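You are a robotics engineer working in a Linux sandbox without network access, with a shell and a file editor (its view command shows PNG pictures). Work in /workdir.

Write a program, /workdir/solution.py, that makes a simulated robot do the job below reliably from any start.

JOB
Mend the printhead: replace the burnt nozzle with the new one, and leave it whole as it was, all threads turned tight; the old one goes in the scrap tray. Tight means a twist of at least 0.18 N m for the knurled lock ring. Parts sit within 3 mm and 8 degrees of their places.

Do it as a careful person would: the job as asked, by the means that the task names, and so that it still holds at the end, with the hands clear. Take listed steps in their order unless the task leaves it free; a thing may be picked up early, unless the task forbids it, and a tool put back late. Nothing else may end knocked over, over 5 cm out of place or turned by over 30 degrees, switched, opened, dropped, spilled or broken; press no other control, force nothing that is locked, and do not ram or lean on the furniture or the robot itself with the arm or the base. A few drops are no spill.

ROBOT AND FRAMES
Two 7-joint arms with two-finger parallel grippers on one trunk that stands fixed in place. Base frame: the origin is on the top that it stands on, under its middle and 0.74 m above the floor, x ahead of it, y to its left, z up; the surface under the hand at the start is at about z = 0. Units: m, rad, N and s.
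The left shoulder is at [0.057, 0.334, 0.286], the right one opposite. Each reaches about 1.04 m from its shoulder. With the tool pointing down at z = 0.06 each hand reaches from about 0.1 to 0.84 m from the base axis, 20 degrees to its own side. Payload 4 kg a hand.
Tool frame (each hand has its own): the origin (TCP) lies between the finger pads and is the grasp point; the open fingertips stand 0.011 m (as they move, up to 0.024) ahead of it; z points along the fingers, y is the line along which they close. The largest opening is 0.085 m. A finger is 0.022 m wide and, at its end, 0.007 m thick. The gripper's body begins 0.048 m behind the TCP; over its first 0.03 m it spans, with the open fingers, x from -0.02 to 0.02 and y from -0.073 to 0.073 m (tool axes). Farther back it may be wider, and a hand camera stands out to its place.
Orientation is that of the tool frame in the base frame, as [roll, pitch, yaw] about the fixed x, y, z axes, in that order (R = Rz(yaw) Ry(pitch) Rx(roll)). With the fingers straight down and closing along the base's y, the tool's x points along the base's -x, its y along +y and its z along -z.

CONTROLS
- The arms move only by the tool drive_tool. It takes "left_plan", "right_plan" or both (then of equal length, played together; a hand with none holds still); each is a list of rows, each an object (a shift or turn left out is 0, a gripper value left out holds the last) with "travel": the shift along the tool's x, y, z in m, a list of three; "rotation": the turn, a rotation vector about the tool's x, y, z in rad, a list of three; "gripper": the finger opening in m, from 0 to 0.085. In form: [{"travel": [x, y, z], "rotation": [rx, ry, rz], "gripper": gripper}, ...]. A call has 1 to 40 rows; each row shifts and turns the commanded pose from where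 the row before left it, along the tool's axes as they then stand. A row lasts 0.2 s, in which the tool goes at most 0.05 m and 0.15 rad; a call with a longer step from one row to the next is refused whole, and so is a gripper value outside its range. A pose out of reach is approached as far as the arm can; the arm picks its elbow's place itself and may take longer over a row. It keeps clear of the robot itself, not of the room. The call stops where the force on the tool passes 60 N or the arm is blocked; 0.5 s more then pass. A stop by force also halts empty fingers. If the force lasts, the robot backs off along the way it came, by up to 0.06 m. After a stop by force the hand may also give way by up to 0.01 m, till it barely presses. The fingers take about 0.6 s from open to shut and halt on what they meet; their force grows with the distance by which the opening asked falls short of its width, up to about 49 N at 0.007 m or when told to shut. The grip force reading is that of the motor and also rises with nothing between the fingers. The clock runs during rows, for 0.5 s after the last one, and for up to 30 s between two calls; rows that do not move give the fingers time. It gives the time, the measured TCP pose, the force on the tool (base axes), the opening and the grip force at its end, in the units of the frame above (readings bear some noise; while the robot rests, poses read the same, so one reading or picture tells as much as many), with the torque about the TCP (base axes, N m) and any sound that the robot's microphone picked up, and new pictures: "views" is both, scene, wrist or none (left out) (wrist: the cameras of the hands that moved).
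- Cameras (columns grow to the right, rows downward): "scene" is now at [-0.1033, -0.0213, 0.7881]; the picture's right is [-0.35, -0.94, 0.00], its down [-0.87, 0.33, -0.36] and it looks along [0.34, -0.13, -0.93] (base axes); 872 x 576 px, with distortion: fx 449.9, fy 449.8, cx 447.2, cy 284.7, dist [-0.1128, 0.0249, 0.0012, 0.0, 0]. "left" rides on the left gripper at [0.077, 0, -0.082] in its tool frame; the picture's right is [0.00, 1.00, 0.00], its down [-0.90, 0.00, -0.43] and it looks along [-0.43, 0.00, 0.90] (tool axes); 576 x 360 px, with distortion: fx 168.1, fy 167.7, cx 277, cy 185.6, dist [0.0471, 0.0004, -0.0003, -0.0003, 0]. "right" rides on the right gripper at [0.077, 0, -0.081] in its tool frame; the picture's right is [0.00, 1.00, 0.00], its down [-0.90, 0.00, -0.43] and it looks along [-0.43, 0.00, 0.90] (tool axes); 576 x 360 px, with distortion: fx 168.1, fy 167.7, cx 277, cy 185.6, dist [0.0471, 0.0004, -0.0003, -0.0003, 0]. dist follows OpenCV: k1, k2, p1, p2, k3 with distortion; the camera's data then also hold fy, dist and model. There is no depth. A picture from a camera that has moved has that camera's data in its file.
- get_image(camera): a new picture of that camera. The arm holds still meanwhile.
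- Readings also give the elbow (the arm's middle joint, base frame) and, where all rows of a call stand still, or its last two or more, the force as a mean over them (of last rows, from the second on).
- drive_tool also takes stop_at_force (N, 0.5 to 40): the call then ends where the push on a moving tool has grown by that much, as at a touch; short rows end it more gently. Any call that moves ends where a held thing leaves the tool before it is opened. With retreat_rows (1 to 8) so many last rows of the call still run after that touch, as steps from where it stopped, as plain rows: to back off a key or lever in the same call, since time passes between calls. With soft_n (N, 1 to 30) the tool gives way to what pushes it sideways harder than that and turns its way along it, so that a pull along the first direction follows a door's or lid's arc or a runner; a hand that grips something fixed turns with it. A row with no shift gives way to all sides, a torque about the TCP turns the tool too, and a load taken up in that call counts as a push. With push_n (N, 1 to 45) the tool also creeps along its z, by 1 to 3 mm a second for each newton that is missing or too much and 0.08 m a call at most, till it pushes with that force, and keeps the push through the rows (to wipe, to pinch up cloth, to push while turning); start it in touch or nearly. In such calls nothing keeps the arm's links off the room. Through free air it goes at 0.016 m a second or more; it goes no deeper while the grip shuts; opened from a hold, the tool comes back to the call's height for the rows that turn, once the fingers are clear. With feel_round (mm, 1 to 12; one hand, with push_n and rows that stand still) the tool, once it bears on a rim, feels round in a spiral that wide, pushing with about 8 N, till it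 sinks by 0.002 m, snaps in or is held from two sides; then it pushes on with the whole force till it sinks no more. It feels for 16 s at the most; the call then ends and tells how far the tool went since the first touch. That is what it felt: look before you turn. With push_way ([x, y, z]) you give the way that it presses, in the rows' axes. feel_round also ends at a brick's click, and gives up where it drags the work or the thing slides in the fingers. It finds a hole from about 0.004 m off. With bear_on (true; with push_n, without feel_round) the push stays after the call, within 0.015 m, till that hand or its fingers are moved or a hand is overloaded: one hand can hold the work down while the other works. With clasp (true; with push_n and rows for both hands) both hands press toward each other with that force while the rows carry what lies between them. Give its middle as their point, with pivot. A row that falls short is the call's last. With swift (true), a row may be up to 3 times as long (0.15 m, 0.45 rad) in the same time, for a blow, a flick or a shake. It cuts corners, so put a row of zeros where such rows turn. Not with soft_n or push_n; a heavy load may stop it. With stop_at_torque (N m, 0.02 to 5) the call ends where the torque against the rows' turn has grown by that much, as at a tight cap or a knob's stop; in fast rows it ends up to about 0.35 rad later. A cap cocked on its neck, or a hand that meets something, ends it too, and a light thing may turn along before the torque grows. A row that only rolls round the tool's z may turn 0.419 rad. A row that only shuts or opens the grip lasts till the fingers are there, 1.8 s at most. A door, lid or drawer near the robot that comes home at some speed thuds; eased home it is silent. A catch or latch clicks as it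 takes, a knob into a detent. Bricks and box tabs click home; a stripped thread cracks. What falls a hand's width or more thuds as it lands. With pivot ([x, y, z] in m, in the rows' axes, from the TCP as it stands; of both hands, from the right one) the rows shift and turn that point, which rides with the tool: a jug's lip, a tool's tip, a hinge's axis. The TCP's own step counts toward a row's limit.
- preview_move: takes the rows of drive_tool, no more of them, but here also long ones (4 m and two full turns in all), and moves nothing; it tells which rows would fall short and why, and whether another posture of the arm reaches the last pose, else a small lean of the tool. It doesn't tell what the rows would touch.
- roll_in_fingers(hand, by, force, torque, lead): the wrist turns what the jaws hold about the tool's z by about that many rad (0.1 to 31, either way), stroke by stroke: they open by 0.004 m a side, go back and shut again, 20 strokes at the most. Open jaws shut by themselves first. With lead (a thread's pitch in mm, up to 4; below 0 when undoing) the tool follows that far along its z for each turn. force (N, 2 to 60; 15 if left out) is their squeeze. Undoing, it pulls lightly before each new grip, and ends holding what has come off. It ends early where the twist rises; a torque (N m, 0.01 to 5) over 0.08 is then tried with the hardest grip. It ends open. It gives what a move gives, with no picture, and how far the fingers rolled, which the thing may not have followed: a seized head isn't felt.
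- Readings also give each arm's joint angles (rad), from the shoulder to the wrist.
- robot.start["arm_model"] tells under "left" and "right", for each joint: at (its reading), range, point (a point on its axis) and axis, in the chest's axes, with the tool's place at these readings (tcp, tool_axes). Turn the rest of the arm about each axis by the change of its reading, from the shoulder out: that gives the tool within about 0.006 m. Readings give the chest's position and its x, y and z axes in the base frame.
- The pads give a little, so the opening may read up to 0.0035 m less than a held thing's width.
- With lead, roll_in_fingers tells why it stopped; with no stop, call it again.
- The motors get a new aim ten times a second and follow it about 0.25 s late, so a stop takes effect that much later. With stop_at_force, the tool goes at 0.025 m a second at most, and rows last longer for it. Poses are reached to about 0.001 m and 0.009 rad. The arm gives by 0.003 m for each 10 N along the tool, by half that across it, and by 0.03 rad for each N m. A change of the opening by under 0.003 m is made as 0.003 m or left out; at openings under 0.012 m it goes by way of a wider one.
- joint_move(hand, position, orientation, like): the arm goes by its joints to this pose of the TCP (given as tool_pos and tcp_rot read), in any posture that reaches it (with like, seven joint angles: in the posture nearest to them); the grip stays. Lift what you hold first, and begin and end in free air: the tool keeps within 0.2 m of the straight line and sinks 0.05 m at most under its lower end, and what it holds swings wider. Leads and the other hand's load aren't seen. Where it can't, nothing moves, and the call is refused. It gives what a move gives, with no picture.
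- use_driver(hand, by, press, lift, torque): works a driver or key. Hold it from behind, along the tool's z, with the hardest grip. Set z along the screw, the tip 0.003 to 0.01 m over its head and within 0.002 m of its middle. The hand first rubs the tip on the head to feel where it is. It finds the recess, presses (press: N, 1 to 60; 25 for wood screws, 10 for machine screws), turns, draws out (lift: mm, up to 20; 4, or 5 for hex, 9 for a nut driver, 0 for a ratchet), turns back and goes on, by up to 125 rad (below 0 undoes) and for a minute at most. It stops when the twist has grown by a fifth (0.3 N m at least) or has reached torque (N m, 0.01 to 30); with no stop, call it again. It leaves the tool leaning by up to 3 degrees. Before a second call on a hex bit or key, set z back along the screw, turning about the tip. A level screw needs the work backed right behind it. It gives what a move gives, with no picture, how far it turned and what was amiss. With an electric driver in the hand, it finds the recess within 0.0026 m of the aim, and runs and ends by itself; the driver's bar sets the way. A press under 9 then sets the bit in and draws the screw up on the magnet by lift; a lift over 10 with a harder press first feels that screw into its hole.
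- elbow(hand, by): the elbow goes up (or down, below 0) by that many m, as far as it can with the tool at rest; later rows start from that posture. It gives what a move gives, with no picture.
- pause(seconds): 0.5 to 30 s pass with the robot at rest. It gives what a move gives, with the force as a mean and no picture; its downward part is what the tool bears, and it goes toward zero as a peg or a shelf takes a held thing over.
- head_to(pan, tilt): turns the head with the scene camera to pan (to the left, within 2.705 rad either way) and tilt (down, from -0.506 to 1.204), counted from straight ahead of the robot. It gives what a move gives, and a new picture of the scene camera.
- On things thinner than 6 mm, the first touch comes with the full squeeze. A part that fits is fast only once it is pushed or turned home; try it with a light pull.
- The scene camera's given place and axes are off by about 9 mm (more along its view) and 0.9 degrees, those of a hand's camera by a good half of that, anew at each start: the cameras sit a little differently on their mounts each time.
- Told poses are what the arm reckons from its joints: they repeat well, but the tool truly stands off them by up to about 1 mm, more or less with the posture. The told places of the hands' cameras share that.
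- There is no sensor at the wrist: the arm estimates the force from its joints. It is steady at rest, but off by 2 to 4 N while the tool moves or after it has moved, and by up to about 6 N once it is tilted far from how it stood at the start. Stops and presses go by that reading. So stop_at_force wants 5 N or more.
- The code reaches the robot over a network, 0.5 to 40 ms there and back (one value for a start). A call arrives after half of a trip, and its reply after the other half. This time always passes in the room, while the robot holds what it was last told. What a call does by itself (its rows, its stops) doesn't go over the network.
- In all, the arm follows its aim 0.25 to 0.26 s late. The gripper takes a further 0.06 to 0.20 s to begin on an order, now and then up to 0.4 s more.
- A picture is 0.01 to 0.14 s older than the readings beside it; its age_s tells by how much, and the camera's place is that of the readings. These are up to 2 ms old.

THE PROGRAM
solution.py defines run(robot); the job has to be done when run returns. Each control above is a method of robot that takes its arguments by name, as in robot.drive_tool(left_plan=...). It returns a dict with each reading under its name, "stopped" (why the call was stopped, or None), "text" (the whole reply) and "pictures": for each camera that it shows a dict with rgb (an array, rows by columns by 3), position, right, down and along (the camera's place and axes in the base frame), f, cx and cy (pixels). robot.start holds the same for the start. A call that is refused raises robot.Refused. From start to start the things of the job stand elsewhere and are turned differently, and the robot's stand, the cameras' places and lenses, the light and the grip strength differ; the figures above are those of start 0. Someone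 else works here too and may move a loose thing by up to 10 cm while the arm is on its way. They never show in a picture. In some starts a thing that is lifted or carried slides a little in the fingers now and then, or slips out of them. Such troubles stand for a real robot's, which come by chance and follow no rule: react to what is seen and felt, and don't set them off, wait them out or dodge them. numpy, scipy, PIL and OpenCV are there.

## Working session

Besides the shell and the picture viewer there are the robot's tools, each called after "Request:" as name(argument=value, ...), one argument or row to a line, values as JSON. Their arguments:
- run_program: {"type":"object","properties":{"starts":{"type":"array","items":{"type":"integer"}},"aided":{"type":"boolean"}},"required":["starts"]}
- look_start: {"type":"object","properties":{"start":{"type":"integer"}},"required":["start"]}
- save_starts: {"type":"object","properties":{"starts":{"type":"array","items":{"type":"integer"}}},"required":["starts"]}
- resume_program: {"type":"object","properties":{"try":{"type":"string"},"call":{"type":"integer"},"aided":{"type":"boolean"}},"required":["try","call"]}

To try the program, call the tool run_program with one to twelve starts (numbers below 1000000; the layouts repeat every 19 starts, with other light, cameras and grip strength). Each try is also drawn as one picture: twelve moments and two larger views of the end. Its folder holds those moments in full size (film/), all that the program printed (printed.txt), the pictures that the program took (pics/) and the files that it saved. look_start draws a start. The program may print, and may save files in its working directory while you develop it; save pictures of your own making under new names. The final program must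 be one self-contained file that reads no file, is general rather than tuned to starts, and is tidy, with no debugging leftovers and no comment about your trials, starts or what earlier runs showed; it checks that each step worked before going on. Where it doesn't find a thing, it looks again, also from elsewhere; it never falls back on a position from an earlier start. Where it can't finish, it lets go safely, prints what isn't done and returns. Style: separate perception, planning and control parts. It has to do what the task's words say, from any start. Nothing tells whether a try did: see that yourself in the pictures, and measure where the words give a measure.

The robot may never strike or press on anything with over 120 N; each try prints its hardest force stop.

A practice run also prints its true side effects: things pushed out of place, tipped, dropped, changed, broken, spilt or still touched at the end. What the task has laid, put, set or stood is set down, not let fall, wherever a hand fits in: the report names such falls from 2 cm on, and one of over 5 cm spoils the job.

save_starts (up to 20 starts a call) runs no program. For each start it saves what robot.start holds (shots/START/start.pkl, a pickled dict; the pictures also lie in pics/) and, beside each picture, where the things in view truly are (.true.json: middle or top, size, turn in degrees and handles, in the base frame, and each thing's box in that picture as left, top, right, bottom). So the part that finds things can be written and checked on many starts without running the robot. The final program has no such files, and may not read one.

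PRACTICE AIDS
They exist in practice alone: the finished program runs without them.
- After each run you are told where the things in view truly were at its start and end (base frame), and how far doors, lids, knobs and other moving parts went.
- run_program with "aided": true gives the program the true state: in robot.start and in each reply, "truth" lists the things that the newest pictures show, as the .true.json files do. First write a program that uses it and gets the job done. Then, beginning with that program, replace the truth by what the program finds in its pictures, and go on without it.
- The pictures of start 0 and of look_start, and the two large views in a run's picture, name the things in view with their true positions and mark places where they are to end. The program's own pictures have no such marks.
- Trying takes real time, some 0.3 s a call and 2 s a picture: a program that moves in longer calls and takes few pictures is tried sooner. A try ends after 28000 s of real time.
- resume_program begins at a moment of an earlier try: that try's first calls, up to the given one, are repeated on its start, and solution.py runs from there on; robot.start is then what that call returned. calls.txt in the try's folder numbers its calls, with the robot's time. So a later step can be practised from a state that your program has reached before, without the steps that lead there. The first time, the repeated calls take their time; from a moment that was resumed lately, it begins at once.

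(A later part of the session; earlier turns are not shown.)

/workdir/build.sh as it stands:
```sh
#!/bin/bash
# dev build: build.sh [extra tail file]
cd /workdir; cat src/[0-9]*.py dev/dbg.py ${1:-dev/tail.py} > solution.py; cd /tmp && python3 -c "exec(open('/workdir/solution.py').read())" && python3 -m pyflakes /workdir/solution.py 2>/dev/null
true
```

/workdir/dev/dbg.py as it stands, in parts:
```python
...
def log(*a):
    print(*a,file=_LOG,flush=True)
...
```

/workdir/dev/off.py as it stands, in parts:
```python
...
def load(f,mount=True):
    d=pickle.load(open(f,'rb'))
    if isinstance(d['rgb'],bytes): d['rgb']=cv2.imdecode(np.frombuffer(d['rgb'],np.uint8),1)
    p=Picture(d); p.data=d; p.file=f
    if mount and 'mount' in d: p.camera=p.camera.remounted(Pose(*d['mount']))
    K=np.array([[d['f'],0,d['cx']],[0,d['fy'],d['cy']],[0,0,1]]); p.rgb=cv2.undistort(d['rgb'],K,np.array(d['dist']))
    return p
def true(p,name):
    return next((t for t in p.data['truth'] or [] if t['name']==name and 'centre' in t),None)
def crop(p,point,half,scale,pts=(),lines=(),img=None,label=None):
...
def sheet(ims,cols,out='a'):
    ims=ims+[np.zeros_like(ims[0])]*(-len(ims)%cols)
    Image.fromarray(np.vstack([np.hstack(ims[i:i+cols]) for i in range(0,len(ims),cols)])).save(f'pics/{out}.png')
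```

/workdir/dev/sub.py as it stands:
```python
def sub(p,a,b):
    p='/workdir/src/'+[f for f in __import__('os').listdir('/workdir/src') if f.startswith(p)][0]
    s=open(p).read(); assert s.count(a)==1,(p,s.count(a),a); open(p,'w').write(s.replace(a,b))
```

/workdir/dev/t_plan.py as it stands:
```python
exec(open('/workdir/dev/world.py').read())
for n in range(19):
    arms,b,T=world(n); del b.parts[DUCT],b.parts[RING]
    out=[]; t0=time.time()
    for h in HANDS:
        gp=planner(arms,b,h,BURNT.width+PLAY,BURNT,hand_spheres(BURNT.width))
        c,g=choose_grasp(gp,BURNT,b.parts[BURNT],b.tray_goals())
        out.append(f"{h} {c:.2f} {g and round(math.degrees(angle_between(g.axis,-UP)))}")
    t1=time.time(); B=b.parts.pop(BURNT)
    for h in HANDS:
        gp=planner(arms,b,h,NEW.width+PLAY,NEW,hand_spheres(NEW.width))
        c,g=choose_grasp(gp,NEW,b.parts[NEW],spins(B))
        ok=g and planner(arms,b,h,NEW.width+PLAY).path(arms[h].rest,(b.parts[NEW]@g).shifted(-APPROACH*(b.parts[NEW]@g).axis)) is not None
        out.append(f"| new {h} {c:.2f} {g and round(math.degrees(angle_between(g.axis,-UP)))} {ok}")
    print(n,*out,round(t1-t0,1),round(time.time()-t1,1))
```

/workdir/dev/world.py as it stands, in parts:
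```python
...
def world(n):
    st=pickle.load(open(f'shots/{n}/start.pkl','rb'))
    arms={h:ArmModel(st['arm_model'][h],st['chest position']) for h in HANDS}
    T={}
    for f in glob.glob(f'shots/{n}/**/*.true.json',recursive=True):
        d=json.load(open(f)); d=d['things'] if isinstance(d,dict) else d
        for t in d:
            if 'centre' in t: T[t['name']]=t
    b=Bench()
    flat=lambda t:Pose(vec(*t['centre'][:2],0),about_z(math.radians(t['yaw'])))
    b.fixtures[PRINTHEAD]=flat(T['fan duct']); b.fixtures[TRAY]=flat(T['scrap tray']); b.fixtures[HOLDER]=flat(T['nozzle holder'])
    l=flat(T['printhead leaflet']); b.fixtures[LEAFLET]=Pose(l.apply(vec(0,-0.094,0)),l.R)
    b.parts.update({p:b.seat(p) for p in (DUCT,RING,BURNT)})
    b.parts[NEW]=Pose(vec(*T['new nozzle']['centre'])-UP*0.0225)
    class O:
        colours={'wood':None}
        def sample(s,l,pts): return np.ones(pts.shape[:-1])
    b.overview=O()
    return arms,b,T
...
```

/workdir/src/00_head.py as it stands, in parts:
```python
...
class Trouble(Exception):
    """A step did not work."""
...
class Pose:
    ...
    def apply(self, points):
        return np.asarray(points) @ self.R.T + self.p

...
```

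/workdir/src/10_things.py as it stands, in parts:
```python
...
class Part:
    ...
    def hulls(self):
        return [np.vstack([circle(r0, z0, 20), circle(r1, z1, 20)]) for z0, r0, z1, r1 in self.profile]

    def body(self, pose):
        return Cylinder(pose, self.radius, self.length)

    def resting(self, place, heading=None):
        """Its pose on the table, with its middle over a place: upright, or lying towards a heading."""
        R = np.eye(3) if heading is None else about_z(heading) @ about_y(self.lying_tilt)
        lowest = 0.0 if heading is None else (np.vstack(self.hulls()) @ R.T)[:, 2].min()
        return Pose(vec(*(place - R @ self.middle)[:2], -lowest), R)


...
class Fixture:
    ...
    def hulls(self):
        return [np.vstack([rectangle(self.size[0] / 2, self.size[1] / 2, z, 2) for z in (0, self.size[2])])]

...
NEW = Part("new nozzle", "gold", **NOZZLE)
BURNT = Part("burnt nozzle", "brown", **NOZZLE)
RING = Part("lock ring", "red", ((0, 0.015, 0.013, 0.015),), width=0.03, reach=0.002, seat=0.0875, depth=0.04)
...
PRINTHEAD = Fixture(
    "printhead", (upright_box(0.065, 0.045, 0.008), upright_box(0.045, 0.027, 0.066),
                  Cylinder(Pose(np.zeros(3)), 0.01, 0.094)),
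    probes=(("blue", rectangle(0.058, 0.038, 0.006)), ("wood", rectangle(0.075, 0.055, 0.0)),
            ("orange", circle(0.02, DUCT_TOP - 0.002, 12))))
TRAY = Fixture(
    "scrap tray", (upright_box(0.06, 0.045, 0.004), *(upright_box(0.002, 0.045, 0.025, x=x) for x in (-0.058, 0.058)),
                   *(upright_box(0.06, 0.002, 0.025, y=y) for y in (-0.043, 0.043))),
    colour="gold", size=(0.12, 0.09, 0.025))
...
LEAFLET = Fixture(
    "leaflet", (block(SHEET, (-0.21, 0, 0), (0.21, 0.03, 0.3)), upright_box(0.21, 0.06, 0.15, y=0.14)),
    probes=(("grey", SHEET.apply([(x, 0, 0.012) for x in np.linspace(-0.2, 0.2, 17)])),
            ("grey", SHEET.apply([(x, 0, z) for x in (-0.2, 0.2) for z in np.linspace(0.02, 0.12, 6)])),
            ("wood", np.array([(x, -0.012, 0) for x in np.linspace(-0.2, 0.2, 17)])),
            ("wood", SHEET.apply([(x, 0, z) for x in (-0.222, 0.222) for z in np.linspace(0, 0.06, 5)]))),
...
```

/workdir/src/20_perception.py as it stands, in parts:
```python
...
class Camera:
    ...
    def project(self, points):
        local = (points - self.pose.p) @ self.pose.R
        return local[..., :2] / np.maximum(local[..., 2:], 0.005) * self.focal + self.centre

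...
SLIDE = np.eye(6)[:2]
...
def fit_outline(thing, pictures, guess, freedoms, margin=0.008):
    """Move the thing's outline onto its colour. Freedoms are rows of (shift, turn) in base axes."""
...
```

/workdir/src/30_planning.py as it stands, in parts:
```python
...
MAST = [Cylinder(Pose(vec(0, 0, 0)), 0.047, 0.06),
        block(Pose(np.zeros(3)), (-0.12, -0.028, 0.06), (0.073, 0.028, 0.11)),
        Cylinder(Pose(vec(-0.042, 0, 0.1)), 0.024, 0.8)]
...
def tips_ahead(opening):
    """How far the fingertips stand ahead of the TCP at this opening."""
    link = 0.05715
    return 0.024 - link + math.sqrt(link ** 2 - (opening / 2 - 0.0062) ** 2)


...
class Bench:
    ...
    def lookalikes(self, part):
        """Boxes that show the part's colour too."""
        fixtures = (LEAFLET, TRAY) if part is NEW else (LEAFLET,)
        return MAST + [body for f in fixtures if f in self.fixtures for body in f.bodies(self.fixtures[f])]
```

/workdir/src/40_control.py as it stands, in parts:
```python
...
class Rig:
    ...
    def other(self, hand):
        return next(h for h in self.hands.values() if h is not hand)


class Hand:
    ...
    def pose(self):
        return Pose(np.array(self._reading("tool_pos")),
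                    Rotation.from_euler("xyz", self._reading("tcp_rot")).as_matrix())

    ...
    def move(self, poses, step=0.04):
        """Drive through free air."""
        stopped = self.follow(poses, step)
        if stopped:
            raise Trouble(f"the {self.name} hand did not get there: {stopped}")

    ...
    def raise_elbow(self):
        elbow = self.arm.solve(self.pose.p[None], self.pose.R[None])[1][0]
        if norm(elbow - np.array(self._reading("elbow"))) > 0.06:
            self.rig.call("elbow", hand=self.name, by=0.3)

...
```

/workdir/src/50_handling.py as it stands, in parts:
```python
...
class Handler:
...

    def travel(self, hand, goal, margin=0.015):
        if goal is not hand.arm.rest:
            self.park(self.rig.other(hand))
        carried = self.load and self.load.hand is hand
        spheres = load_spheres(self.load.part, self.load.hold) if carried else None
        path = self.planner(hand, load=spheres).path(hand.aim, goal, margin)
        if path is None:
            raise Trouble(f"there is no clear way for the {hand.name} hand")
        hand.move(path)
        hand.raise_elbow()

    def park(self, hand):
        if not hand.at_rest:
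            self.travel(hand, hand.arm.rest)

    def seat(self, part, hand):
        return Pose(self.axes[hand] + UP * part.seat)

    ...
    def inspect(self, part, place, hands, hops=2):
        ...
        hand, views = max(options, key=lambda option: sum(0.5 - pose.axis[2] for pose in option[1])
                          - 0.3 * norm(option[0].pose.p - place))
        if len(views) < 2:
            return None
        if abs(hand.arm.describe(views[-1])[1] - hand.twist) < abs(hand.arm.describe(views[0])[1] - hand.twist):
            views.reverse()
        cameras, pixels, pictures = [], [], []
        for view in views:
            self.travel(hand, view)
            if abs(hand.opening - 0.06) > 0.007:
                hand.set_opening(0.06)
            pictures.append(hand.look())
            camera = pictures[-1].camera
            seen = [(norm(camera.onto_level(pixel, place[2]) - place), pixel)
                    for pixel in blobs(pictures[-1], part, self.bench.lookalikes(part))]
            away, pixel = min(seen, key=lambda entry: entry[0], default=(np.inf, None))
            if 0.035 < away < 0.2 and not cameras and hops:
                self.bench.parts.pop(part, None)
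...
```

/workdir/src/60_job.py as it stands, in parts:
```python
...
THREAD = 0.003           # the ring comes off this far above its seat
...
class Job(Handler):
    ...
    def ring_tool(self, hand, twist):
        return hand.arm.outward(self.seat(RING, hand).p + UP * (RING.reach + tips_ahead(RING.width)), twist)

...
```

```bash
cd /workdir && python3 - <<'E'
exec(open('/workdir/dev/sub.py').read())
sub('60','''UP * (RING.reach + tips_ahead(RING.width)), twist)''','''UP * (THREAD + RING.reach + tips_ahead(RING.width)), twist)''')
sub('30','''        """Boxes that show the part's colour too."""
        fixtures = (LEAFLET, TRAY) if part is NEW else (LEAFLET,)
        return MAST + [body for f in fixtures if f in self.fixtures for body in f.bodies(self.fixtures[f])]''',
'''        """Bodies on which the part's colour shows too."""
        fixtures = (LEAFLET, TRAY) if part is NEW else (LEAFLET,)
        bodies = MAST + [body for f in fixtures if f in self.fixtures for body in f.bodies(self.fixtures[f])]
        if part is BURNT:
            bodies += PRINTHEAD.bodies(self.fixtures[PRINTHEAD])[2:]
            bodies += [other.body(pose) for other, pose in self.parts.items() if other is not part]
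        return bodies''')
sub('50','''            self.travel(hand, view)
            if abs(hand.opening''','''            if not self.try_travel(hand, view):
                continue
            if abs(hand.opening''')
sub('50','''    def travel(self, hand, goal, margin=0.015):
        if goal is not hand.arm.rest:''','''    def try_travel(self, hand, goal, margin=0.015):
        """Go to a pose, if there is a clear way."""
        if goal is not hand.arm.rest:''')
sub('50','''        if path is None:
            raise Trouble(f"there is no clear way for the {hand.name} hand")
        hand.move(path)
        hand.raise_elbow()
''','''        if path is None:
            log('NOPATH', hand.name, hand.aim, goal)  #DBG
            return False
        hand.move(path)
        hand.raise_elbow()
        return True

    def travel(self, hand, goal, margin=0.015):
        if not self.try_travel(hand, goal, margin):
            raise Trouble(f"there is no clear way for the {hand.name} hand")
''')
E
sed -i "s/; b.fixtures\[HOLDER\]=flat(T\['nozzle holder'\])/\n    if 'nozzle holder' in T: b.fixtures[HOLDER]=flat(T['nozzle holder'])/" dev/world.py; python3 dev/t_plan.py | tail -8; ./build.sh
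```

```text
11 left 0.18 0 right 0.16 0 | new left 0.24 0 True | new right 0.17 0 True 0.1 0.1
12 left 0.20 0 right 0.19 0 | new left 0.49 15 True | new right 0.17 0 True 0.1 0.3
13 left 0.18 0 right 0.17 0 | new left 0.17 0 True | new right 0.18 0 True 0.1 0.1
14 left 0.18 0 right 0.20 0 | new left 0.16 0 True | new right 0.17 0 True 0.1 0.1
15 left 0.19 0 right 0.20 0 | new left 0.17 0 True | new right 0.17 0 True 0.1 0.1
16 left 0.19 0 right 0.18 0 | new left 0.33 0 True | new right 0.32 0 True 0.1 0.2
17 left 0.18 0 right 0.17 0 | new left 0.50 15 True | new right 0.16 0 True 0.1 0.3
18 left 0.18 0 right 0.18 0 | new left 0.83 30 True | new right 0.56 15 True 0.1 0.4
```

Request:
run_program(
  starts=[0,4],
  aided=true,
)

```text
start 0: the program ran to its end; ended at 821 s after 318 calls; force stops 0; side effects: head duct is still touched; picture: runs/015_start0/film.png
truly, at the start (base frame, m): new nozzle middle [0.158, 0.051, 0.023], turned -156.0 degrees; fan duct middle [0.29, 0.065, 0.087], turned -90.0 degrees; burnt nozzle middle [0.29, 0.065, 0.097], turned -90.0 degrees; scrap tray top [0.29, -0.175, 0.004], turned -90.0 degrees; nozzle holder middle [0.27, 0.255, 0.014], turned -90.0 degrees; scrap tray middle [0.29, -0.175, 0.013], turned -90.0 degrees; printhead leaflet middle [0.622, -0.008, 0.133], turned -90.0 degrees
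truly, at the end (base frame, m): fan duct middle [0.186, 0.039, 0.024], turned 53.0 degrees; burnt nozzle middle [0.299, -0.172, 0.012], turned -56.0 degrees; scrap tray top [0.29, -0.175, 0.004], turned -90.0 degrees; nozzle holder middle [0.27, 0.255, 0.014], turned -90.0 degrees; scrap tray middle [0.29, -0.175, 0.013], turned -90.0 degrees
Trouble: the left hand did not get there: stopped in row 19 (left hand): the held thing left the tool; the commanded pose is now the measured one.
Trouble: the fan duct doesn't go down to its seat.
Trouble: the fan duct doesn't go down to its seat.
Trouble: the fan duct doesn't go down to its seat.
Trouble: the fan duct doesn't go down to its seat.
Trouble: the right hand did not get there: stopped in row 16 (right hand): the held thing left the tool; the commanded pose is now the measured one.
Not done: press the fan duct home; take the hands clear.

start 4: the program ran to its end; ended at 483 s after 203 calls; force stops 0; side effects: none; picture: runs/015_start4/film.png
truly, at the start (base frame, m): new nozzle middle [0.281, -0.077, 0.023], turned -176.0 degrees; knurled lock ring middle [0.24, 0.065, 0.094], turned -90.0 degrees; fan duct middle [0.24, 0.065, 0.087], turned -90.0 degrees; burnt nozzle middle [0.24, 0.065, 0.097], turned -90.0 degrees; scrap tray top [0.24, -0.175, 0.004], turned -90.0 degrees; printhead leaflet middle [0.489, -0.027, 0.133], turned -82.0 degrees; scrap tray middle [0.24, -0.175, 0.013], turned -90.0 degrees; nozzle holder middle [0.22, 0.255, 0.014], turned -90.0 degrees
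truly, at the end (base frame, m): new nozzle middle [0.281, -0.077, 0.023], turned -176.0 degrees; knurled lock ring middle [0.322, 0.225, 0.007], turned -147.0 degrees; fan duct middle [0.101, 0.105, 0.021], turned -58.0 degrees; burnt nozzle middle [0.242, -0.165, 0.012], turned 100.0 degrees; scrap tray top [0.24, -0.175, 0.004], turned -90.0 degrees; scrap tray middle [0.24, -0.175, 0.013], turned -90.0 degrees; printhead leaflet middle [0.489, -0.027, 0.133], turned -82.0 degrees; nozzle holder middle [0.22, 0.255, 0.014], turned -90.0 degrees
Trouble: the new nozzle is no longer where it was seen.
Trouble: the new nozzle is no longer where it was seen.
Trouble: the new nozzle is no longer where it was seen.
Trouble: the new nozzle is no longer where it was seen.
Trouble: the new nozzle is no longer where it was seen.
Not done: put the new nozzle in; screw the lock ring tight; press the fan duct home; take the hands clear.
```

```bash
cd /workdir && cat > dev/L <<'E'
#!/bin/bash
# L run start from-pattern [n]: compact log
sed -n "/$3/,\$p" /workdir/runs/$1_start$2/log.txt | grep -v "elbow . n0" | sed -E "s/ r \[[^]]*\]//; s/ q7 [-0-9.]+//; s/\{'stop_at_force': ([0-9.]+)\}/sf\1/; s/  +/ /g; s/stopped in row [0-9]+ \((left|right) hand\): //" | cut -c1-${W:-200} | head -${4:-60}
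E
chmod +x dev/L; dev/L 015 0 "STEP put the new" 150
```

```text
STEP put the new nozzle in
GRASP new nozzle [('left', np.float64(0.16)), ('right', np.float64(0.16))] (array([ 0., 0., 48.]), 0)
 #108 316.3 drive r n14 p 0.1538 0.0481 0.0915 F [0.9, 0.7, 0.7] w 0.0599 g 0.0 
 #110 picture right inspect
 #111 325.3 drive r n32 p 0.1615 0.0550 0.0907 F [1.2, 0.0, -0.3] w 0.0599 g 0.0 
 #113 picture right inspect
 #114 330.9 drive r n16 p 0.1611 0.0480 0.0913 F [1.2, 1.0, 0.7] w 0.0599 g 0.1 
 #116 picture right inspect
 pose new nozzle free [0.1589 0.0521 0.0309] 1.0 0.865 rest [0.1589 0.0519 0.0325] 0.844
LOCATED new nozzle 0.1589 0.0519 0.0225 tilt 0.0 head 0 | true [0.158, 0.051, 0.023] 0 -156.0 age 0 err [ 0.9 0.9 -0.5]
GRASP new nozzle [('left', np.float64(0.16)), ('right', np.float64(0.16))] (array([ 0., 0., 48.]), 0)
 #117 335.6 drive r n1 p 0.1613 0.0483 0.0911 F [1.4, 0.6, -1.5] w 0.032 g 0.1 
 #118 340.4 drive r n21 p 0.1590 0.0520 0.0891 F [1.2, 0.0, 0.1] w 0.032 g 0.1 
 #120 342.4 drive r n2 p 0.1590 0.0518 0.0841 F [0.5, 0.7, -0.1] w 0.032 g 0.1 
 #121 344.8 drive r n9 sf9 p 0.1598 0.0522 0.0487 F [1.3, 1.0, -0.3] w 0.032 g 0.0 
 #122 picture right check_place
 check new nozzle 0.66 [ 1.8 -0.5 0. ]
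 #123 345.9 drive r n1 p 0.1598 0.0521 0.0486 F [1.3, 1.0, 0.0] w 0.0124 g 48.9 
 #124 348.0 drive r n8 p 0.1589 0.0520 0.0785 F [1.6, 0.5, -0.1] w 0.0124 g 48.7 HOLDERR [-0.5 0.3 0.4] tilt 0/0 
 #125 352.8 drive r n21 p 0.2905 0.0657 0.1596 F [-0.1, 1.0, -1.3] w 0.0124 g 49.0 HOLDERR [-1.5 0.5 0.5] tilt 1/0 
 #126 picture right lower
 #127 353.6 drive r n1 p 0.2901 0.0654 0.1547 F [1.0, 0.1, 0.2] w 0.0124 g 48.5 HOLDERR [-0.9 0.6 -0.4] tilt 0/0 
 #128 354.4 drive r n1 p 0.2911 0.0659 0.1519 F [0.0, -0.6, 0.4] w 0.0124 g 48.0 HOLDERR [-0.5 0.4 -0.2] tilt 0/0 
 #129 357.4 drive r n12 sf8 p 0.2906 0.0665 0.1226 F [-0.2, 0.3, 1.9] w 0.0124 g 48.6 HOLDERR [-1.3 0.2 -0.5] tilt 0/0 ['TOUCH']
LOWERED new nozzle [ 0.2 0.5 -0.5]
 #130 358.5 drive r n1 p 0.2914 0.0669 0.1226 F [1.3, 0.9, 0.7] w 0.032 g 0.0 
 #131 359.6 drive r n3 p 0.2907 0.0663 0.1622 F [0.3, 0.9, -1.3] w 0.032 g 0.1 
 #132 picture right put_on
STEP screw the lock ring tight
 #133 364.8 drive r n22 p 0.4159 0.1059 0.0485 F [-0.2, 1.3, -0.8] w 0.032 g 0.0 
 #134 365.9 drive r n1 p 0.4160 0.1058 0.0486 F [0.1, 1.7, -0.4] w 0.0599 g 0.1 
 #135 picture right inspect
 #136 369.7 drive r n16 p 0.4115 0.1109 0.0484 F [1.8, -0.5, 0.2] w 0.0599 g 0.0 
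 #138 picture right inspect
 #139 375.4 drive r n20 p 0.4072 0.1040 0.0487 F [1.5, -0.7, 0.1] w 0.0599 g 0.0 
 #141 picture right inspect
 pose lock ring free [0.4105 0.1069 0.0065] 1.9 0.932 rest [0.4105 0.1069 0.0065] 0.931
LOCATED lock ring 0.4105 0.1069 0.0065 tilt 0.0 head 0 | true [0.41, 0.106, 0.007] 0 -162.0 age 0 err [ 0.5 0.9 -0.5]
GRASP lock ring [('left', np.float64(0.61)), ('right', np.float64(0.6))] (array([ 0., 0., 25.]), 0)
 #142 379.2 drive r n1 p 0.4073 0.1053 0.0483 F [0.5, 0.2, -0.6] w 0.0599 g 0.0 
 #143 picture right inspect
 #144 383.8 drive r n20 p 0.4120 0.1115 0.0479 F [1.6, 0.3, -0.9] w 0.0599 g 0.1 
 #146 picture right inspect
 #147 388.8 drive r n16 p 0.4165 0.1069 0.0480 F [1.0, 1.3, -0.6] w 0.0599 g 0.1 
 #149 picture right inspect
 pose lock ring free [0.4105 0.107 0.0063] 1.5 0.935 rest [0.4105 0.107 0.0065] 0.934
LOCATED lock ring 0.4105 0.1070 0.0065 tilt 0.0 head 0 | true [0.41, 0.106, 0.007] 0 -162.0 age 0 err [ 0.5 1. -0.5]
GRASP lock ring [('left', np.float64(0.61)), ('right', np.float64(0.6))] (array([ 0., 0., 25.]), 0)
 #150 392.1 drive r n1 p 0.4164 0.1067 0.0481 F [1.4, 0.7, 0.3] w 0.05 g 0.1 
 #151 394.2 drive r n8 p 0.4115 0.1072 0.0658 F [0.1, 1.0, -1.3] w 0.05 g 0.1 
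 #152 395.1 drive r n2 p 0.4103 0.1065 0.0611 F [-0.7, 0.6, 0.1] w 0.05 g 0.0 
 #153 397.5 drive r n9 sf9 p 0.4102 0.1061 0.0250 F [0.4, 0.7, 0.1] w 0.05 g 0.1 
 #154 picture right check_place
 check lock ring 0.95 [ 0. -0.1 -0. ]
 #155 398.7 drive r n1 p 0.4105 0.1065 0.0252 F [0.3, 1.2, -0.4] w 0.0301 g 48.1 
 #156 400.9 drive r n8 p 0.4106 0.1067 0.0560 F [1.5, -0.4, -1.8] w 0.0301 g 49.2 HOLDERR [-1.3 0. 0.3] tilt 0/0 
 #157 404.1 drive r n13 p 0.2901 0.0659 0.1604 F [1.4, 0.4, -0.2] w 0.0301 g 49.3 HOLDERR [-1.2 0.4 -0.3] tilt 0/0 
 #158 picture right lower
 #159 405.1 drive r n2 p 0.2899 0.0658 0.1528 F [0.3, 1.0, -0.2] w 0.0301 g 48.8 HOLDERR [-1.4 -0.4 0.1] tilt 0/0 
 #160 408.8 drive r n16 sf8 p 0.2903 0.0662 0.1160 F [0.7, 1.7, 0.5] w 0.0301 g 49.0 HOLDERR [-1.5 0.3 0.3] tilt 0/0 ['TOUCH']
LOWERED lock ring [0.2 0.6 3.3]
 #161 409.7 drive r n1 p 0.2895 0.0655 0.1158 F [0.8, 1.2, -0.4] w 0.0497 g 0.1 
 #162 410.9 drive r n3 p 0.2900 0.0657 0.1562 F [0.7, 0.3, -1.4] w 0.0497 g 0.1 
 #163 picture right put_on
 #164 411.7 drive r n1 p 0.2899 0.0655 0.1554 F [0.6, 0.4, -1.6] w 0.0497 g 0.0 
 #165 416.5 drive r n21 p 0.2897 0.0655 0.1551 F [-0.1, 0.2, -1.1] w 0.0497 g 0.0 
 #167 418.5 drive r n1 p 0.2905 0.0662 0.1520 F [-0.4, 0.5, 0.5] w 0.0497 g 0.0 
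 #168 420.9 drive r n9 sf9 p 0.2899 0.0651 0.1159 F [1.1, 1.0, -0.2] w 0.0497 g 0.0 
 #169 431.1 roll_ r n0 {'by': 4.0, 'lead': 1.0, 'force': 15, 'torque': 0.4} p 0.2898 0.0663 0.1156 F [-0.2, 1.2, -0.4] w 0.0445 g 0.0 ['fingers rolled: 3.997', 'strokes: 2']
 #170 438.3 drive r n33 p 0.2902 0.0659 0.1159 F [1.3, -0.1, -0.2] w 0.0445 g 0.0 
 #171 439.0 drive r n1 p 0.2901 0.0659 0.1158 F [1.6, -0.7, -0.2] w 0.0445 g 0.1 
 #172 449.3 roll_ r n0 {'by': 4.0, 'lead': 1.0, 'force': 15, 'torque': 0.4} p 0.2901 0.0654 0.1150 F [0.8, 1.5, -0.4] w 0.0445 g 0.1 ['fingers rolled: 3.997', 'strokes: 2']
 #173 456.4 drive r n33 p 0.2904 0.0658 0.1163 F [0.3, 1.0, 0.1] w 0.0445 g 0.1 
 #174 457.2 drive r n1 p 0.2901 0.0661 0.1155 F [1.1, -0.1, 0.0] w 0.0445 g 0.0 
 #175 467.4 roll_ r n0 {'by': 4.0, 'lead': 1.0, 'force': 15, 'torque': 0.4} p 0.2898 0.0656 0.1152 F [2.0, -0.2, -0.3] w 0.0448 g 0.1 ['fingers rolled: 3.997', 'strokes: 2']
 #176 474.6 drive r n33 p 0.2905 0.0664 0.1160 F [1.5, -0.1, -0.7] w 0.0448 g 0.0 
 #177 475.3 drive r n1 p 0.2904 0.0664 0.1158 F [1.5, 0.0, -0.6] w 0.0448 g 0.0 
 #178 485.6 roll_ r n0 {'by': 4.0, 'lead': 1.0, 'force': 15, 'torque': 0.4} p 0.2900 0.0659 0.1152 F [1.1, 0.2, 0.9] w 0.0439 g 0.0 ['fingers rolled: 3.997', 'strokes: 2']
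 #179 492.7 drive r n33 p 0.2905 0.0662 0.1154 F [0.5, 0.2, 0.3] w 0.0439 g 0.1 
 #180 493.5 drive r n1 p 0.2905 0.0664 0.1163 F [0.7, 1.0, 0.7] w 0.0439 g 0.1 
 #181 511.0 roll_ r n0 {'by': 4.0, 'lead': 1.0, 'force': 15, 'torque': 0.4} p 0.2897 0.0653 0.1158 F [1.3, -0.5, -0.3] w 0.0445 g 0.0 ['fingers rolled: 2.932', 'strokes: 3', 'stopped: the twist at the
 #182 512.1 drive r n3 p 0.2893 0.0650 0.1557 F [0.6, 0.1, -0.1] w 0.0445 g 0.0 
 #183 picture right screw_ring_on
TIGHT the twist at the wrist rose to the torque asked for 18.919999999999998
STEP press the fan duct home
GRASP fan duct [('left', np.float64(0.07)), ('right', np.float64(0.1))] (array([ 0., 0., 39.]), 0)
 #184 517.8 drive r n24 p 0.4157 -0.0434 0.0774 F [1.5, 1.4, 0.0] w 0.0445 g 0.1 
 #186 520.4 drive r n1 p 0.4158 -0.0429 0.0764 F [1.2, 0.3, -0.4] w 0.0605 g 0.1 
 #187 picture right inspect
 #188 524.3 drive r n16 p 0.4222 -0.0409 0.0768 F [1.0, 0.5, 0.0] w 0.0605 g 0.2 
 #189 picture right inspect
 #190 531.3 drive r n32 p 0.4177 -0.0491 0.0765 F [-0.2, 0.1, -0.4] w 0.0605 g 0.1 
 #192 picture right inspect
 pose fan duct free [ 0.4217 -0.0448 0.0187] 1.2 0.866 rest [ 0.4213 -0.0448 0.021 ] 0.849
LOCATED fan duct 0.4213 -0.0448 0.0210 tilt 0.0 head 0 | true [0.42, -0.046, 0.021] 180 55.0 age 0 err [1.3 1.2 0. ]
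GRASP fan duct [('left', np.float64(0.07)), ('right', np.float64(0.1))] (array([ 0., 0., 39.]), 0)
 #193 535.1 drive r n1 p 0.4181 -0.0501 0.0763 F [0.5, -1.1, -1.1] w 0.0664 g 0.1 
 #194 541.2 drive r n28 p 0.4209 -0.0449 0.0792 F [0.6, 0.4, 1.4] w 0.0664 g 0.0 
 #196 543.2 drive r n2 p 0.4219 -0.0449 0.0751 F [1.7, -0.2, 0.6] w 0.0664 g 0.1 
 #197 545.5 drive r n9 sf9 p 0.4221 -0.0446 0.0390 F [-0.3, 0.9, 0.6] w 0.0664 g 0.1 
 #198 picture right check_place
 check fan duct 0.75 [ 1.1 -0.4 -0. ]
 #199 546.8 drive r n1 p 0.4220 -0.0446 0.0391 F [-0.3, 1.1, 1.5] w 0.0452 g 48.6 
 #200 548.9 drive r n8 p 0.4219 -0.0452 0.0689 F [1.0, 0.7, -0.3] w 0.0452 g 48.4 HOLDERR [-1.3 0.6 -0.2] tilt 180/0 
 #201 552.5 drive r n15 p 0.2912 0.0664 0.1734 F [1.3, 0.5, -0.5] w 0.0452 g 47.8 HOLDERR [-1.2 0.2 0.3] tilt 180/0 
 #203 picture right lower
 #204 554.6 drive r n1 p 0.2911 0.0665 0.1698 F [1.5, 0.8, 0.1] w 0.0452 g 48.5 HOLDERR [-1.2 0.4 -0.3] tilt 180/0 
 #205 555.3 drive r n1 p 0.2912 0.0668 0.1662 F [1.2, -0.6, 0.4] w 0.0452 g 47.9 HOLDERR [-1.5 0.5 0.1] tilt 180/0 
 #206 558.2 drive r n23 sf8 p 0.2905 0.0662 0.1398 F [0.1, 1.0, -0.2] w 0.0452 g 48.4 HOLDERR [-1.3 -0.2 -0.3] tilt 180/0 ['TOUCH']
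LOWERED fan duct [-0.3 -0.1 34.7]
 #207 575.2 drive r n5 {'push_n': 10, 'push_way': [0.0, 0.001, 1.0], 'feel_round': 4} p 0.2891 0.0624 0.1401 F [10.1, 7.6, 5.8] w 0.0452 g 47.8 HOLDERR [-1.6 0.3 -0.1] tilt 178/2 ['the right tool went
FELT [-0.9 -3.1 35. ]
TROUBLE the fan duct doesn't go down to its seat
 #208 577.1 drive r n7 p 0.2831 0.0572 0.1955 F [0.3, 0.9, -0.6] w 0.0452 g 47.6 HOLDERR [-1. 0.1 0.4] tilt 179/0 
 #209 580.9 drive r n16 p 0.1414 0.0577 0.0571 F [0.9, -0.5, -0.8] w 0.0452 g 48.0 HOLDERR [-0.7 0.2 0. ] tilt 179/2 
 #210 picture right lower
 #211 582.3 drive r n4 p 0.1499 0.0667 0.0532 F [-0.1, 1.2, -0.4] w 0.0452 g 47.6 HOLDERR [-1.7 0.1 0.2] tilt 179/2 
 #212 584.4 drive r n8 sf8 p 0.1498 0.0666 0.0394 F [0.9, 0.0, 1.7] w 0.0452 g 47.6 HOLDERR [-1.6 0.1 0.4] tilt 179/2 ['TOUCH']
LOWERED fan duct [-1.1 -1. 0.3]
 #213 585.3 drive r n1 p 0.1498 0.0666 0.0394 F [0.9, 0.4, 0.7] w 0.0661 g 0.1 
 #214 586.4 drive r n3 p 0.1500 0.0679 0.0798 F [0.6, 0.0, -1.1] w 0.0661 g 0.2 
 #215 591.3 drive r n21 p 0.1526 0.0618 0.0770 F [1.4, 0.3, -0.8] w 0.0661 g 0.0 
 #216 picture right inspect
 #217 595.1 drive r n16 p 0.1527 0.0683 0.0776 F [0.0, 0.6, 0.2] w 0.0661 g 0.1 
 #218 picture right inspect
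 #219 602.1 drive r n32 p 0.1463 0.0617 0.0771 F [0.8, 0.3, -0.7] w 0.0661 g 0.0 
 #221 picture right inspect
 pose fan duct free [0.1495 0.0656 0.0193] 1.1 0.895 rest [0.1496 0.0654 0.021 ] 0.882
LOCATED fan duct 0.1496 0.0654 0.0210 tilt 0.0 head 0 | true [0.149, 0.064, 0.021] 180 85.0 age 0 err [0.6 1.4 0. ]
GRASP fan duct [('left', np.float64(0.13)), ('right', np.float64(0.09))] (array([ 0., 0., 39.]), 0)
 #222 606.0 drive r n1 p 0.1460 0.0615 0.0771 F [0.4, -0.2, -0.4] w 0.0661 g 0.0 
 #223 picture right inspect
 #224 613.0 drive r n32 p 0.1529 0.0681 0.0768 F [0.4, 1.0, 0.6] w 0.0661 g 0.1 
 #226 picture right inspect
 #227 618.5 drive r n16 p 0.1529 0.0620 0.0769 F [0.3, 0.4, 0.4] w 0.0661 g 0.0 
 #229 picture right inspect
 pose fan duct free [0.1498 0.0655 0.0194] 1.3 0.908 rest [0.1499 0.0653 0.021 ] 0.895
LOCATED fan duct 0.1499 0.0653 0.0210 tilt 0.0 head 0 | true [0.149, 0.064, 0.021] 180 85.0 age 0 err [0.9 1.3 0. ]
GRASP fan duct [('left', np.float64(0.13)), ('right', np.float64(0.09))] (array([ 0., 0., 39.]), 0)
 #230 621.1 drive r n1 p 0.1535 0.0612 0.0765 F [1.0, -0.3, -0.3] w 0.0661 g 0.1 
 #231 626.5 drive r n24 p 0.1497 0.0649 0.0793 F [0.3, -0.6, 0.8] w 0.0661 g 0.0 
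 #232 627.4 drive r n2 p 0.1499 0.0652 0.0749 F [1.1, 0.0, 0.1] w 0.0661 g 0.0 
 #233 629.8 drive r n9 sf9 p 0.1503 0.0653 0.0389 F [1.5, 0.3, 0.8] w 0.0661 g 0.0 
 #234 picture right check_place
 check fan duct 0.83 [ 0.9 -0.1 -0. ]
 #235 631.0 drive r n1 p 0.1498 0.0654 0.0389 F [1.4, 0.1, 1.1] w 0.0455 g 48.5 
 #236 633.1 drive r n8 p 0.1495 0.0655 0.0688 F [1.5, -0.2, -0.6] w 0.0455 g 48.6 HOLDERR [-1.4 0.5 -0.1] tilt 180/0 
 #237 636.5 drive r n14 p 0.2913 0.0659 0.1738 F [-0.7, 0.5, -0.7] w 0.0455 g 48.9 HOLDERR [-0.8 0.3 -0.1] tilt 180/0 
 #238 picture right lower
 #239 637.4 drive r n1 p 0.2912 0.0659 0.1691 F [-1.1, -0.1, 0.6] w 0.0455 g 49.0 HOLDERR [-0.7 0.4 0.2] tilt 180/0 
```

```bash
cd /workdir && dev/L 015 4 "STEP put the new" 30
```

```text
STEP put the new nozzle in
GRASP new nozzle [('left', np.float64(0.17)), ('right', np.float64(0.17))] (array([ 0., 0., 48.]), 0)
 #100 291.6 drive r n6 p 0.2830 -0.0811 0.0880 F [-1.8, 1.4, -0.4] w 0.0601 g 0.1 
 #102 picture right inspect
 #103 296.5 drive r n16 p 0.2854 -0.0749 0.0882 F [-1.6, 0.3, -0.2] w 0.0601 g 0.1 
 #104 picture right inspect
 #105 303.5 drive r n32 p 0.2766 -0.0788 0.0886 F [-1.0, -0.7, 0.2] w 0.0601 g 0.1 
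 #107 picture right inspect
 fixture scrap tray 3 0.88 [ 0.242 -0.175]
 pose new nozzle free [ 0.2813 -0.0765 0.0311] 0.9 0.851 rest [ 0.2813 -0.0767 0.0325] 0.788
LOCATED new nozzle 0.2811 -0.0765 0.0211 tilt 0.9 head 1 | true [0.281, -0.077, 0.023] 0 -176.0 age 0 err [ 0.1 0.5 -1.9]
GRASP new nozzle [('left', np.float64(0.16)), ('right', np.float64(0.16))] (array([ 0., 0., 48.]), 0)
 #108 308.7 drive r n1 p 0.2766 -0.0787 0.0882 F [-1.5, 1.1, 0.7] w 0.0319 g 0.0 
 #109 314.8 drive r n28 p 0.2822 -0.0767 0.0879 F [-1.5, 0.6, -0.6] w 0.0319 g 0.0 
 #111 317.1 drive r n2 p 0.2814 -0.0767 0.0832 F [-1.4, -0.4, -0.4] w 0.0319 g 0.0 
 #112 319.4 drive r n9 sf9 p 0.2809 -0.0763 0.0470 F [-1.4, -0.7, 0.4] w 0.0319 g 0.1 
 #113 picture right check_place
 check new nozzle 0.44 [-1.1 0.3 0. ]
TROUBLE the new nozzle is no longer where it was seen
 #114 320.5 drive r n3 p 0.2817 -0.0764 0.0882 F [-1.4, 0.9, -1.9] w 0.0319 g 0.1 
 #115 325.2 drive r n20 p 0.2823 -0.0804 0.0895 F [-1.0, 0.5, -0.3] w 0.0319 g 0.0 
 #117 328.0 drive r n1 p 0.2825 -0.0804 0.0896 F [-2.0, 0.4, -1.5] w 0.0601 g 0.0 
 #118 picture right inspect
 #119 331.8 drive r n16 p 0.2847 -0.0746 0.0893 F [-1.7, 0.1, 0.0] w 0.0601 g 0.1 
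 #120 picture right inspect
 #121 338.7 drive r n32 p 0.2765 -0.0785 0.0897 F [-1.9, 1.2, -0.3] w 0.0601 g 0.1 
 #123 picture right inspect
 fixture scrap tray 3 0.88 [ 0.242 -0.175]
 pose new nozzle free [ 0.2814 -0.0766 0.0313] 0.8 0.842 rest [ 0.2814 -0.0767 0.0325] 0.779
LOCATED new nozzle 0.2812 -0.0766 0.0213 tilt 0.8 head 13 | true [0.281, -0.077, 0.023] 0 -176.0 age 0 err [ 0.2 0.4 -1.7]
```

```bash
cd /workdir && W=230 dev/L 015 0 "STEP take the fan" 28 | tail -22; cat > dev/c.py <<'E'
# c.py name half scale cols files...: crops round the true place of a thing
exec(open('/workdir/dev/off.py').read())
name,half,scale,cols=sys.argv[1],int(sys.argv[2]),int(sys.argv[3]),int(sys.argv[4])
ims=[]
for f in sys.argv[5:]:
    p=load(f); t=true(p,name)
    if t: ims.append(crop(p,np.array(t['centre']),half,scale))
sheet(ims,cols)
E
python3 - <<'E'
exec(open('/workdir/dev/off.py').read())
ims=[]
for n,name,fs in ((0,'fan duct',(187,189,192,198,203)),(0,'knurled lock ring',(135,138,141,154,158)),(0,'new nozzle',(110,113,122,132,163)),(4,'new nozzle',(102,104,107,113,118))):
    for k in fs:
        p=load(glob.glob(f'runs/015_start{n}/{k:03d}_*')[0]); t=true(p,name); ims.append(crop(p,np.array(t['centre']),48,3))
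sheet(ims,5)
E
```

```text
 #46 114.3 drive l n1 p 0.2892 0.0660 0.1058 F [-2.6, -1.2, 3.8] w 0.0461 g 48.4 
 #47 117.2 drive l n12 p 0.2902 0.0664 0.1699 F [-1.0, -1.3, -0.8] w 0.0455 g 49.2 HOLDERR [ 1.3 0.4 -0.9] tilt 0/0 ['heard: pop']
 #48 121.4 drive l n19 p 0.4307 0.0672 0.0799 F [0.1, -1.6, 1.2] w 0.0344 g 0.1 HOLDERR [ 48.1 104. 38.1] tilt 174/0 ['the held thing left the tool']
TROUBLE the left hand did not get there: the held thing left the tool; the commanded pose is now the measured one
 #49 122.5 drive l n3 p 0.4310 0.0668 0.1202 F [0.5, -1.1, -1.2] w 0.0344 g 0.0 
 #50 124.6 drive l n7 p 0.4324 0.0626 0.0766 F [0.8, -0.5, 1.9] w 0.0344 g 0.1 
 #51 125.7 drive l n1 p 0.4324 0.0626 0.0766 F [0.9, -0.6, 1.8] w 0.0605 g 0.1 
 #52 picture left inspect
 #53 128.4 drive l n10 p 0.4249 -0.0536 0.0765 F [0.0, -0.4, 2.1] w 0.0605 g 0.0 
 #55 picture left inspect
 #56 133.7 drive l n16 p 0.4185 -0.0562 0.0768 F [1.2, -0.1, 1.5] w 0.0605 g 0.2 
 #57 picture left inspect
 #58 137.5 drive l n16 p 0.4161 -0.0501 0.0769 F [0.1, -0.3, 0.8] w 0.0605 g 0.0 
 #60 picture left inspect
 pose fan duct free [ 0.4204 -0.0446 0.0204] 1.0 0.904 rest [ 0.4203 -0.0447 0.021 ] 0.902
LOCATED fan duct 0.4203 -0.0447 0.0210 tilt 0.0 head 0 | true [0.42, -0.046, 0.021] 180 55.0 age 0 err [0.3 1.3 0. ]
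STEP unscrew the lock ring
 #61 140.2 drive r n1 p 0.3803 -0.3902 0.3265 F [0.0, 0.9, -0.3] w 0.0504 g 0.0 
 #62 148.3 drive l n38 p 0.3797 0.3904 0.3255 F [1.7, -1.8, 0.6] w 0.0605 g 0.0 
 #63 153.9 drive r n25 p 0.2913 0.0663 0.1555 F [0.7, -0.4, -0.2] w 0.0504 g 0.0 
 #64 154.6 drive r n1 p 0.2902 0.0652 0.1523 F [1.2, -1.2, 0.4] w 0.0504 g 0.1 
 #65 157.0 drive r n9 sf9 p 0.2904 0.0652 0.1162 F [-0.1, 0.2, 0.1] w 0.0504 g 0.0 
```

View /workdir/pics/a.png

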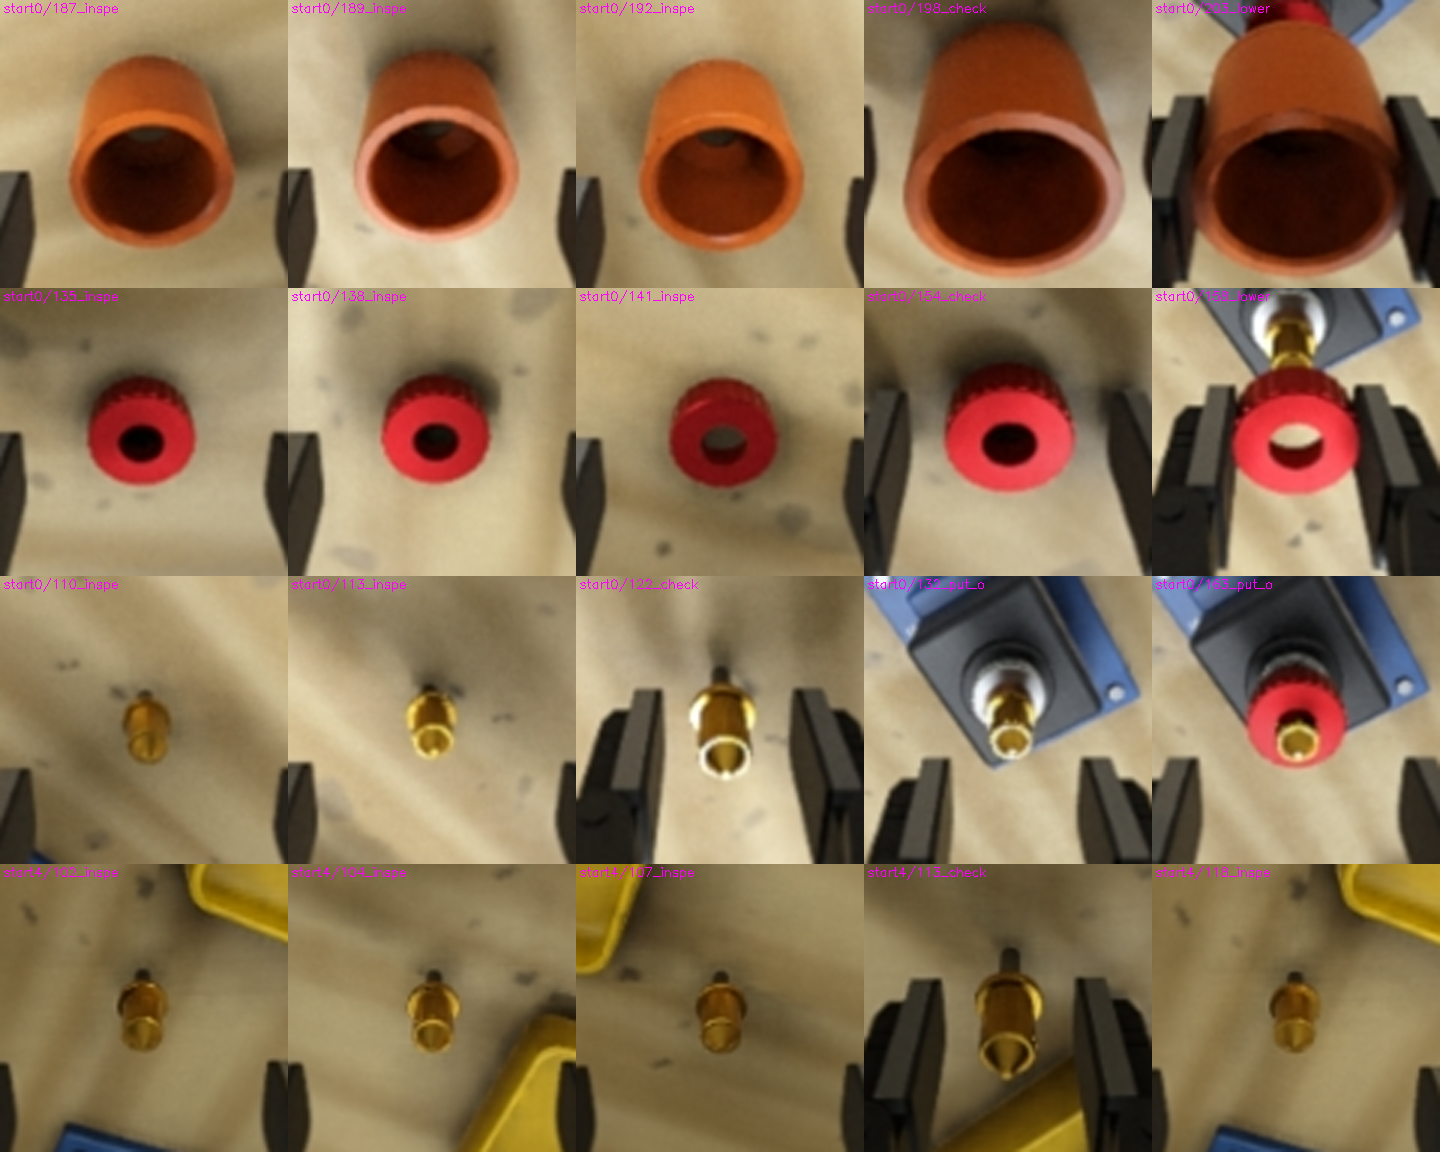

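```bash
cd /workdir && python3 - <<'E'
exec(open('/workdir/dev/off.py').read())
ims=[]
for n,k in ((0,110),(0,113),(0,122),(4,102),(4,107),(4,113)):
    p=load(glob.glob(f'runs/015_start{n}/{k:03d}_*')[0]); t=true(p,'new nozzle'); c=np.array(t['centre'])
    s=fit_outline(NEW,[p],NEW.resting(c),SLIDE); print(s.agreement,(s.pose.p-c)*1000)
    lines=[p.camera.project(s.pose.apply(h)) for h in NEW.hulls()]
    ims.append(crop(p,c,28,4,lines=lines))
    ims.append(crop(p,c,28,4,lines=lines,img=(np.dstack([p.colours['gold'],p.colours['wood']*.4,p.hidden*.6])*255).astype(np.uint8)))
for f in sorted(glob.glob('runs/012_start1[36]/*inspect*'))[:6]:
    p=load(f); t=true(p,'new nozzle'); c=np.array(t['centre'])
    ims.append(crop(p,c,28,4)); ims.append(crop(p,c,28,4,img=(np.dstack([p.colours['gold'],p.colours['wood']*.4,p.hidden*.6])*255).astype(np.uint8)))
sheet(ims,6)
E
```

```text
0.8785900159711293 [  0.47117833   0.57189323 -23.        ]
0.8248545946926255 [  1.62085591   1.95973087 -23.        ]
0.6597312980257386 [  0.89727899   2.70220317 -23.        ]
0.8788710966825437 [  0.52553088  -0.50400352 -23.        ]
0.8802090360373257 [ -0.36047121   0.26277167 -23.        ]
0.41826791914370604 [  0.51103464   0.26320309 -23.        ]
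```

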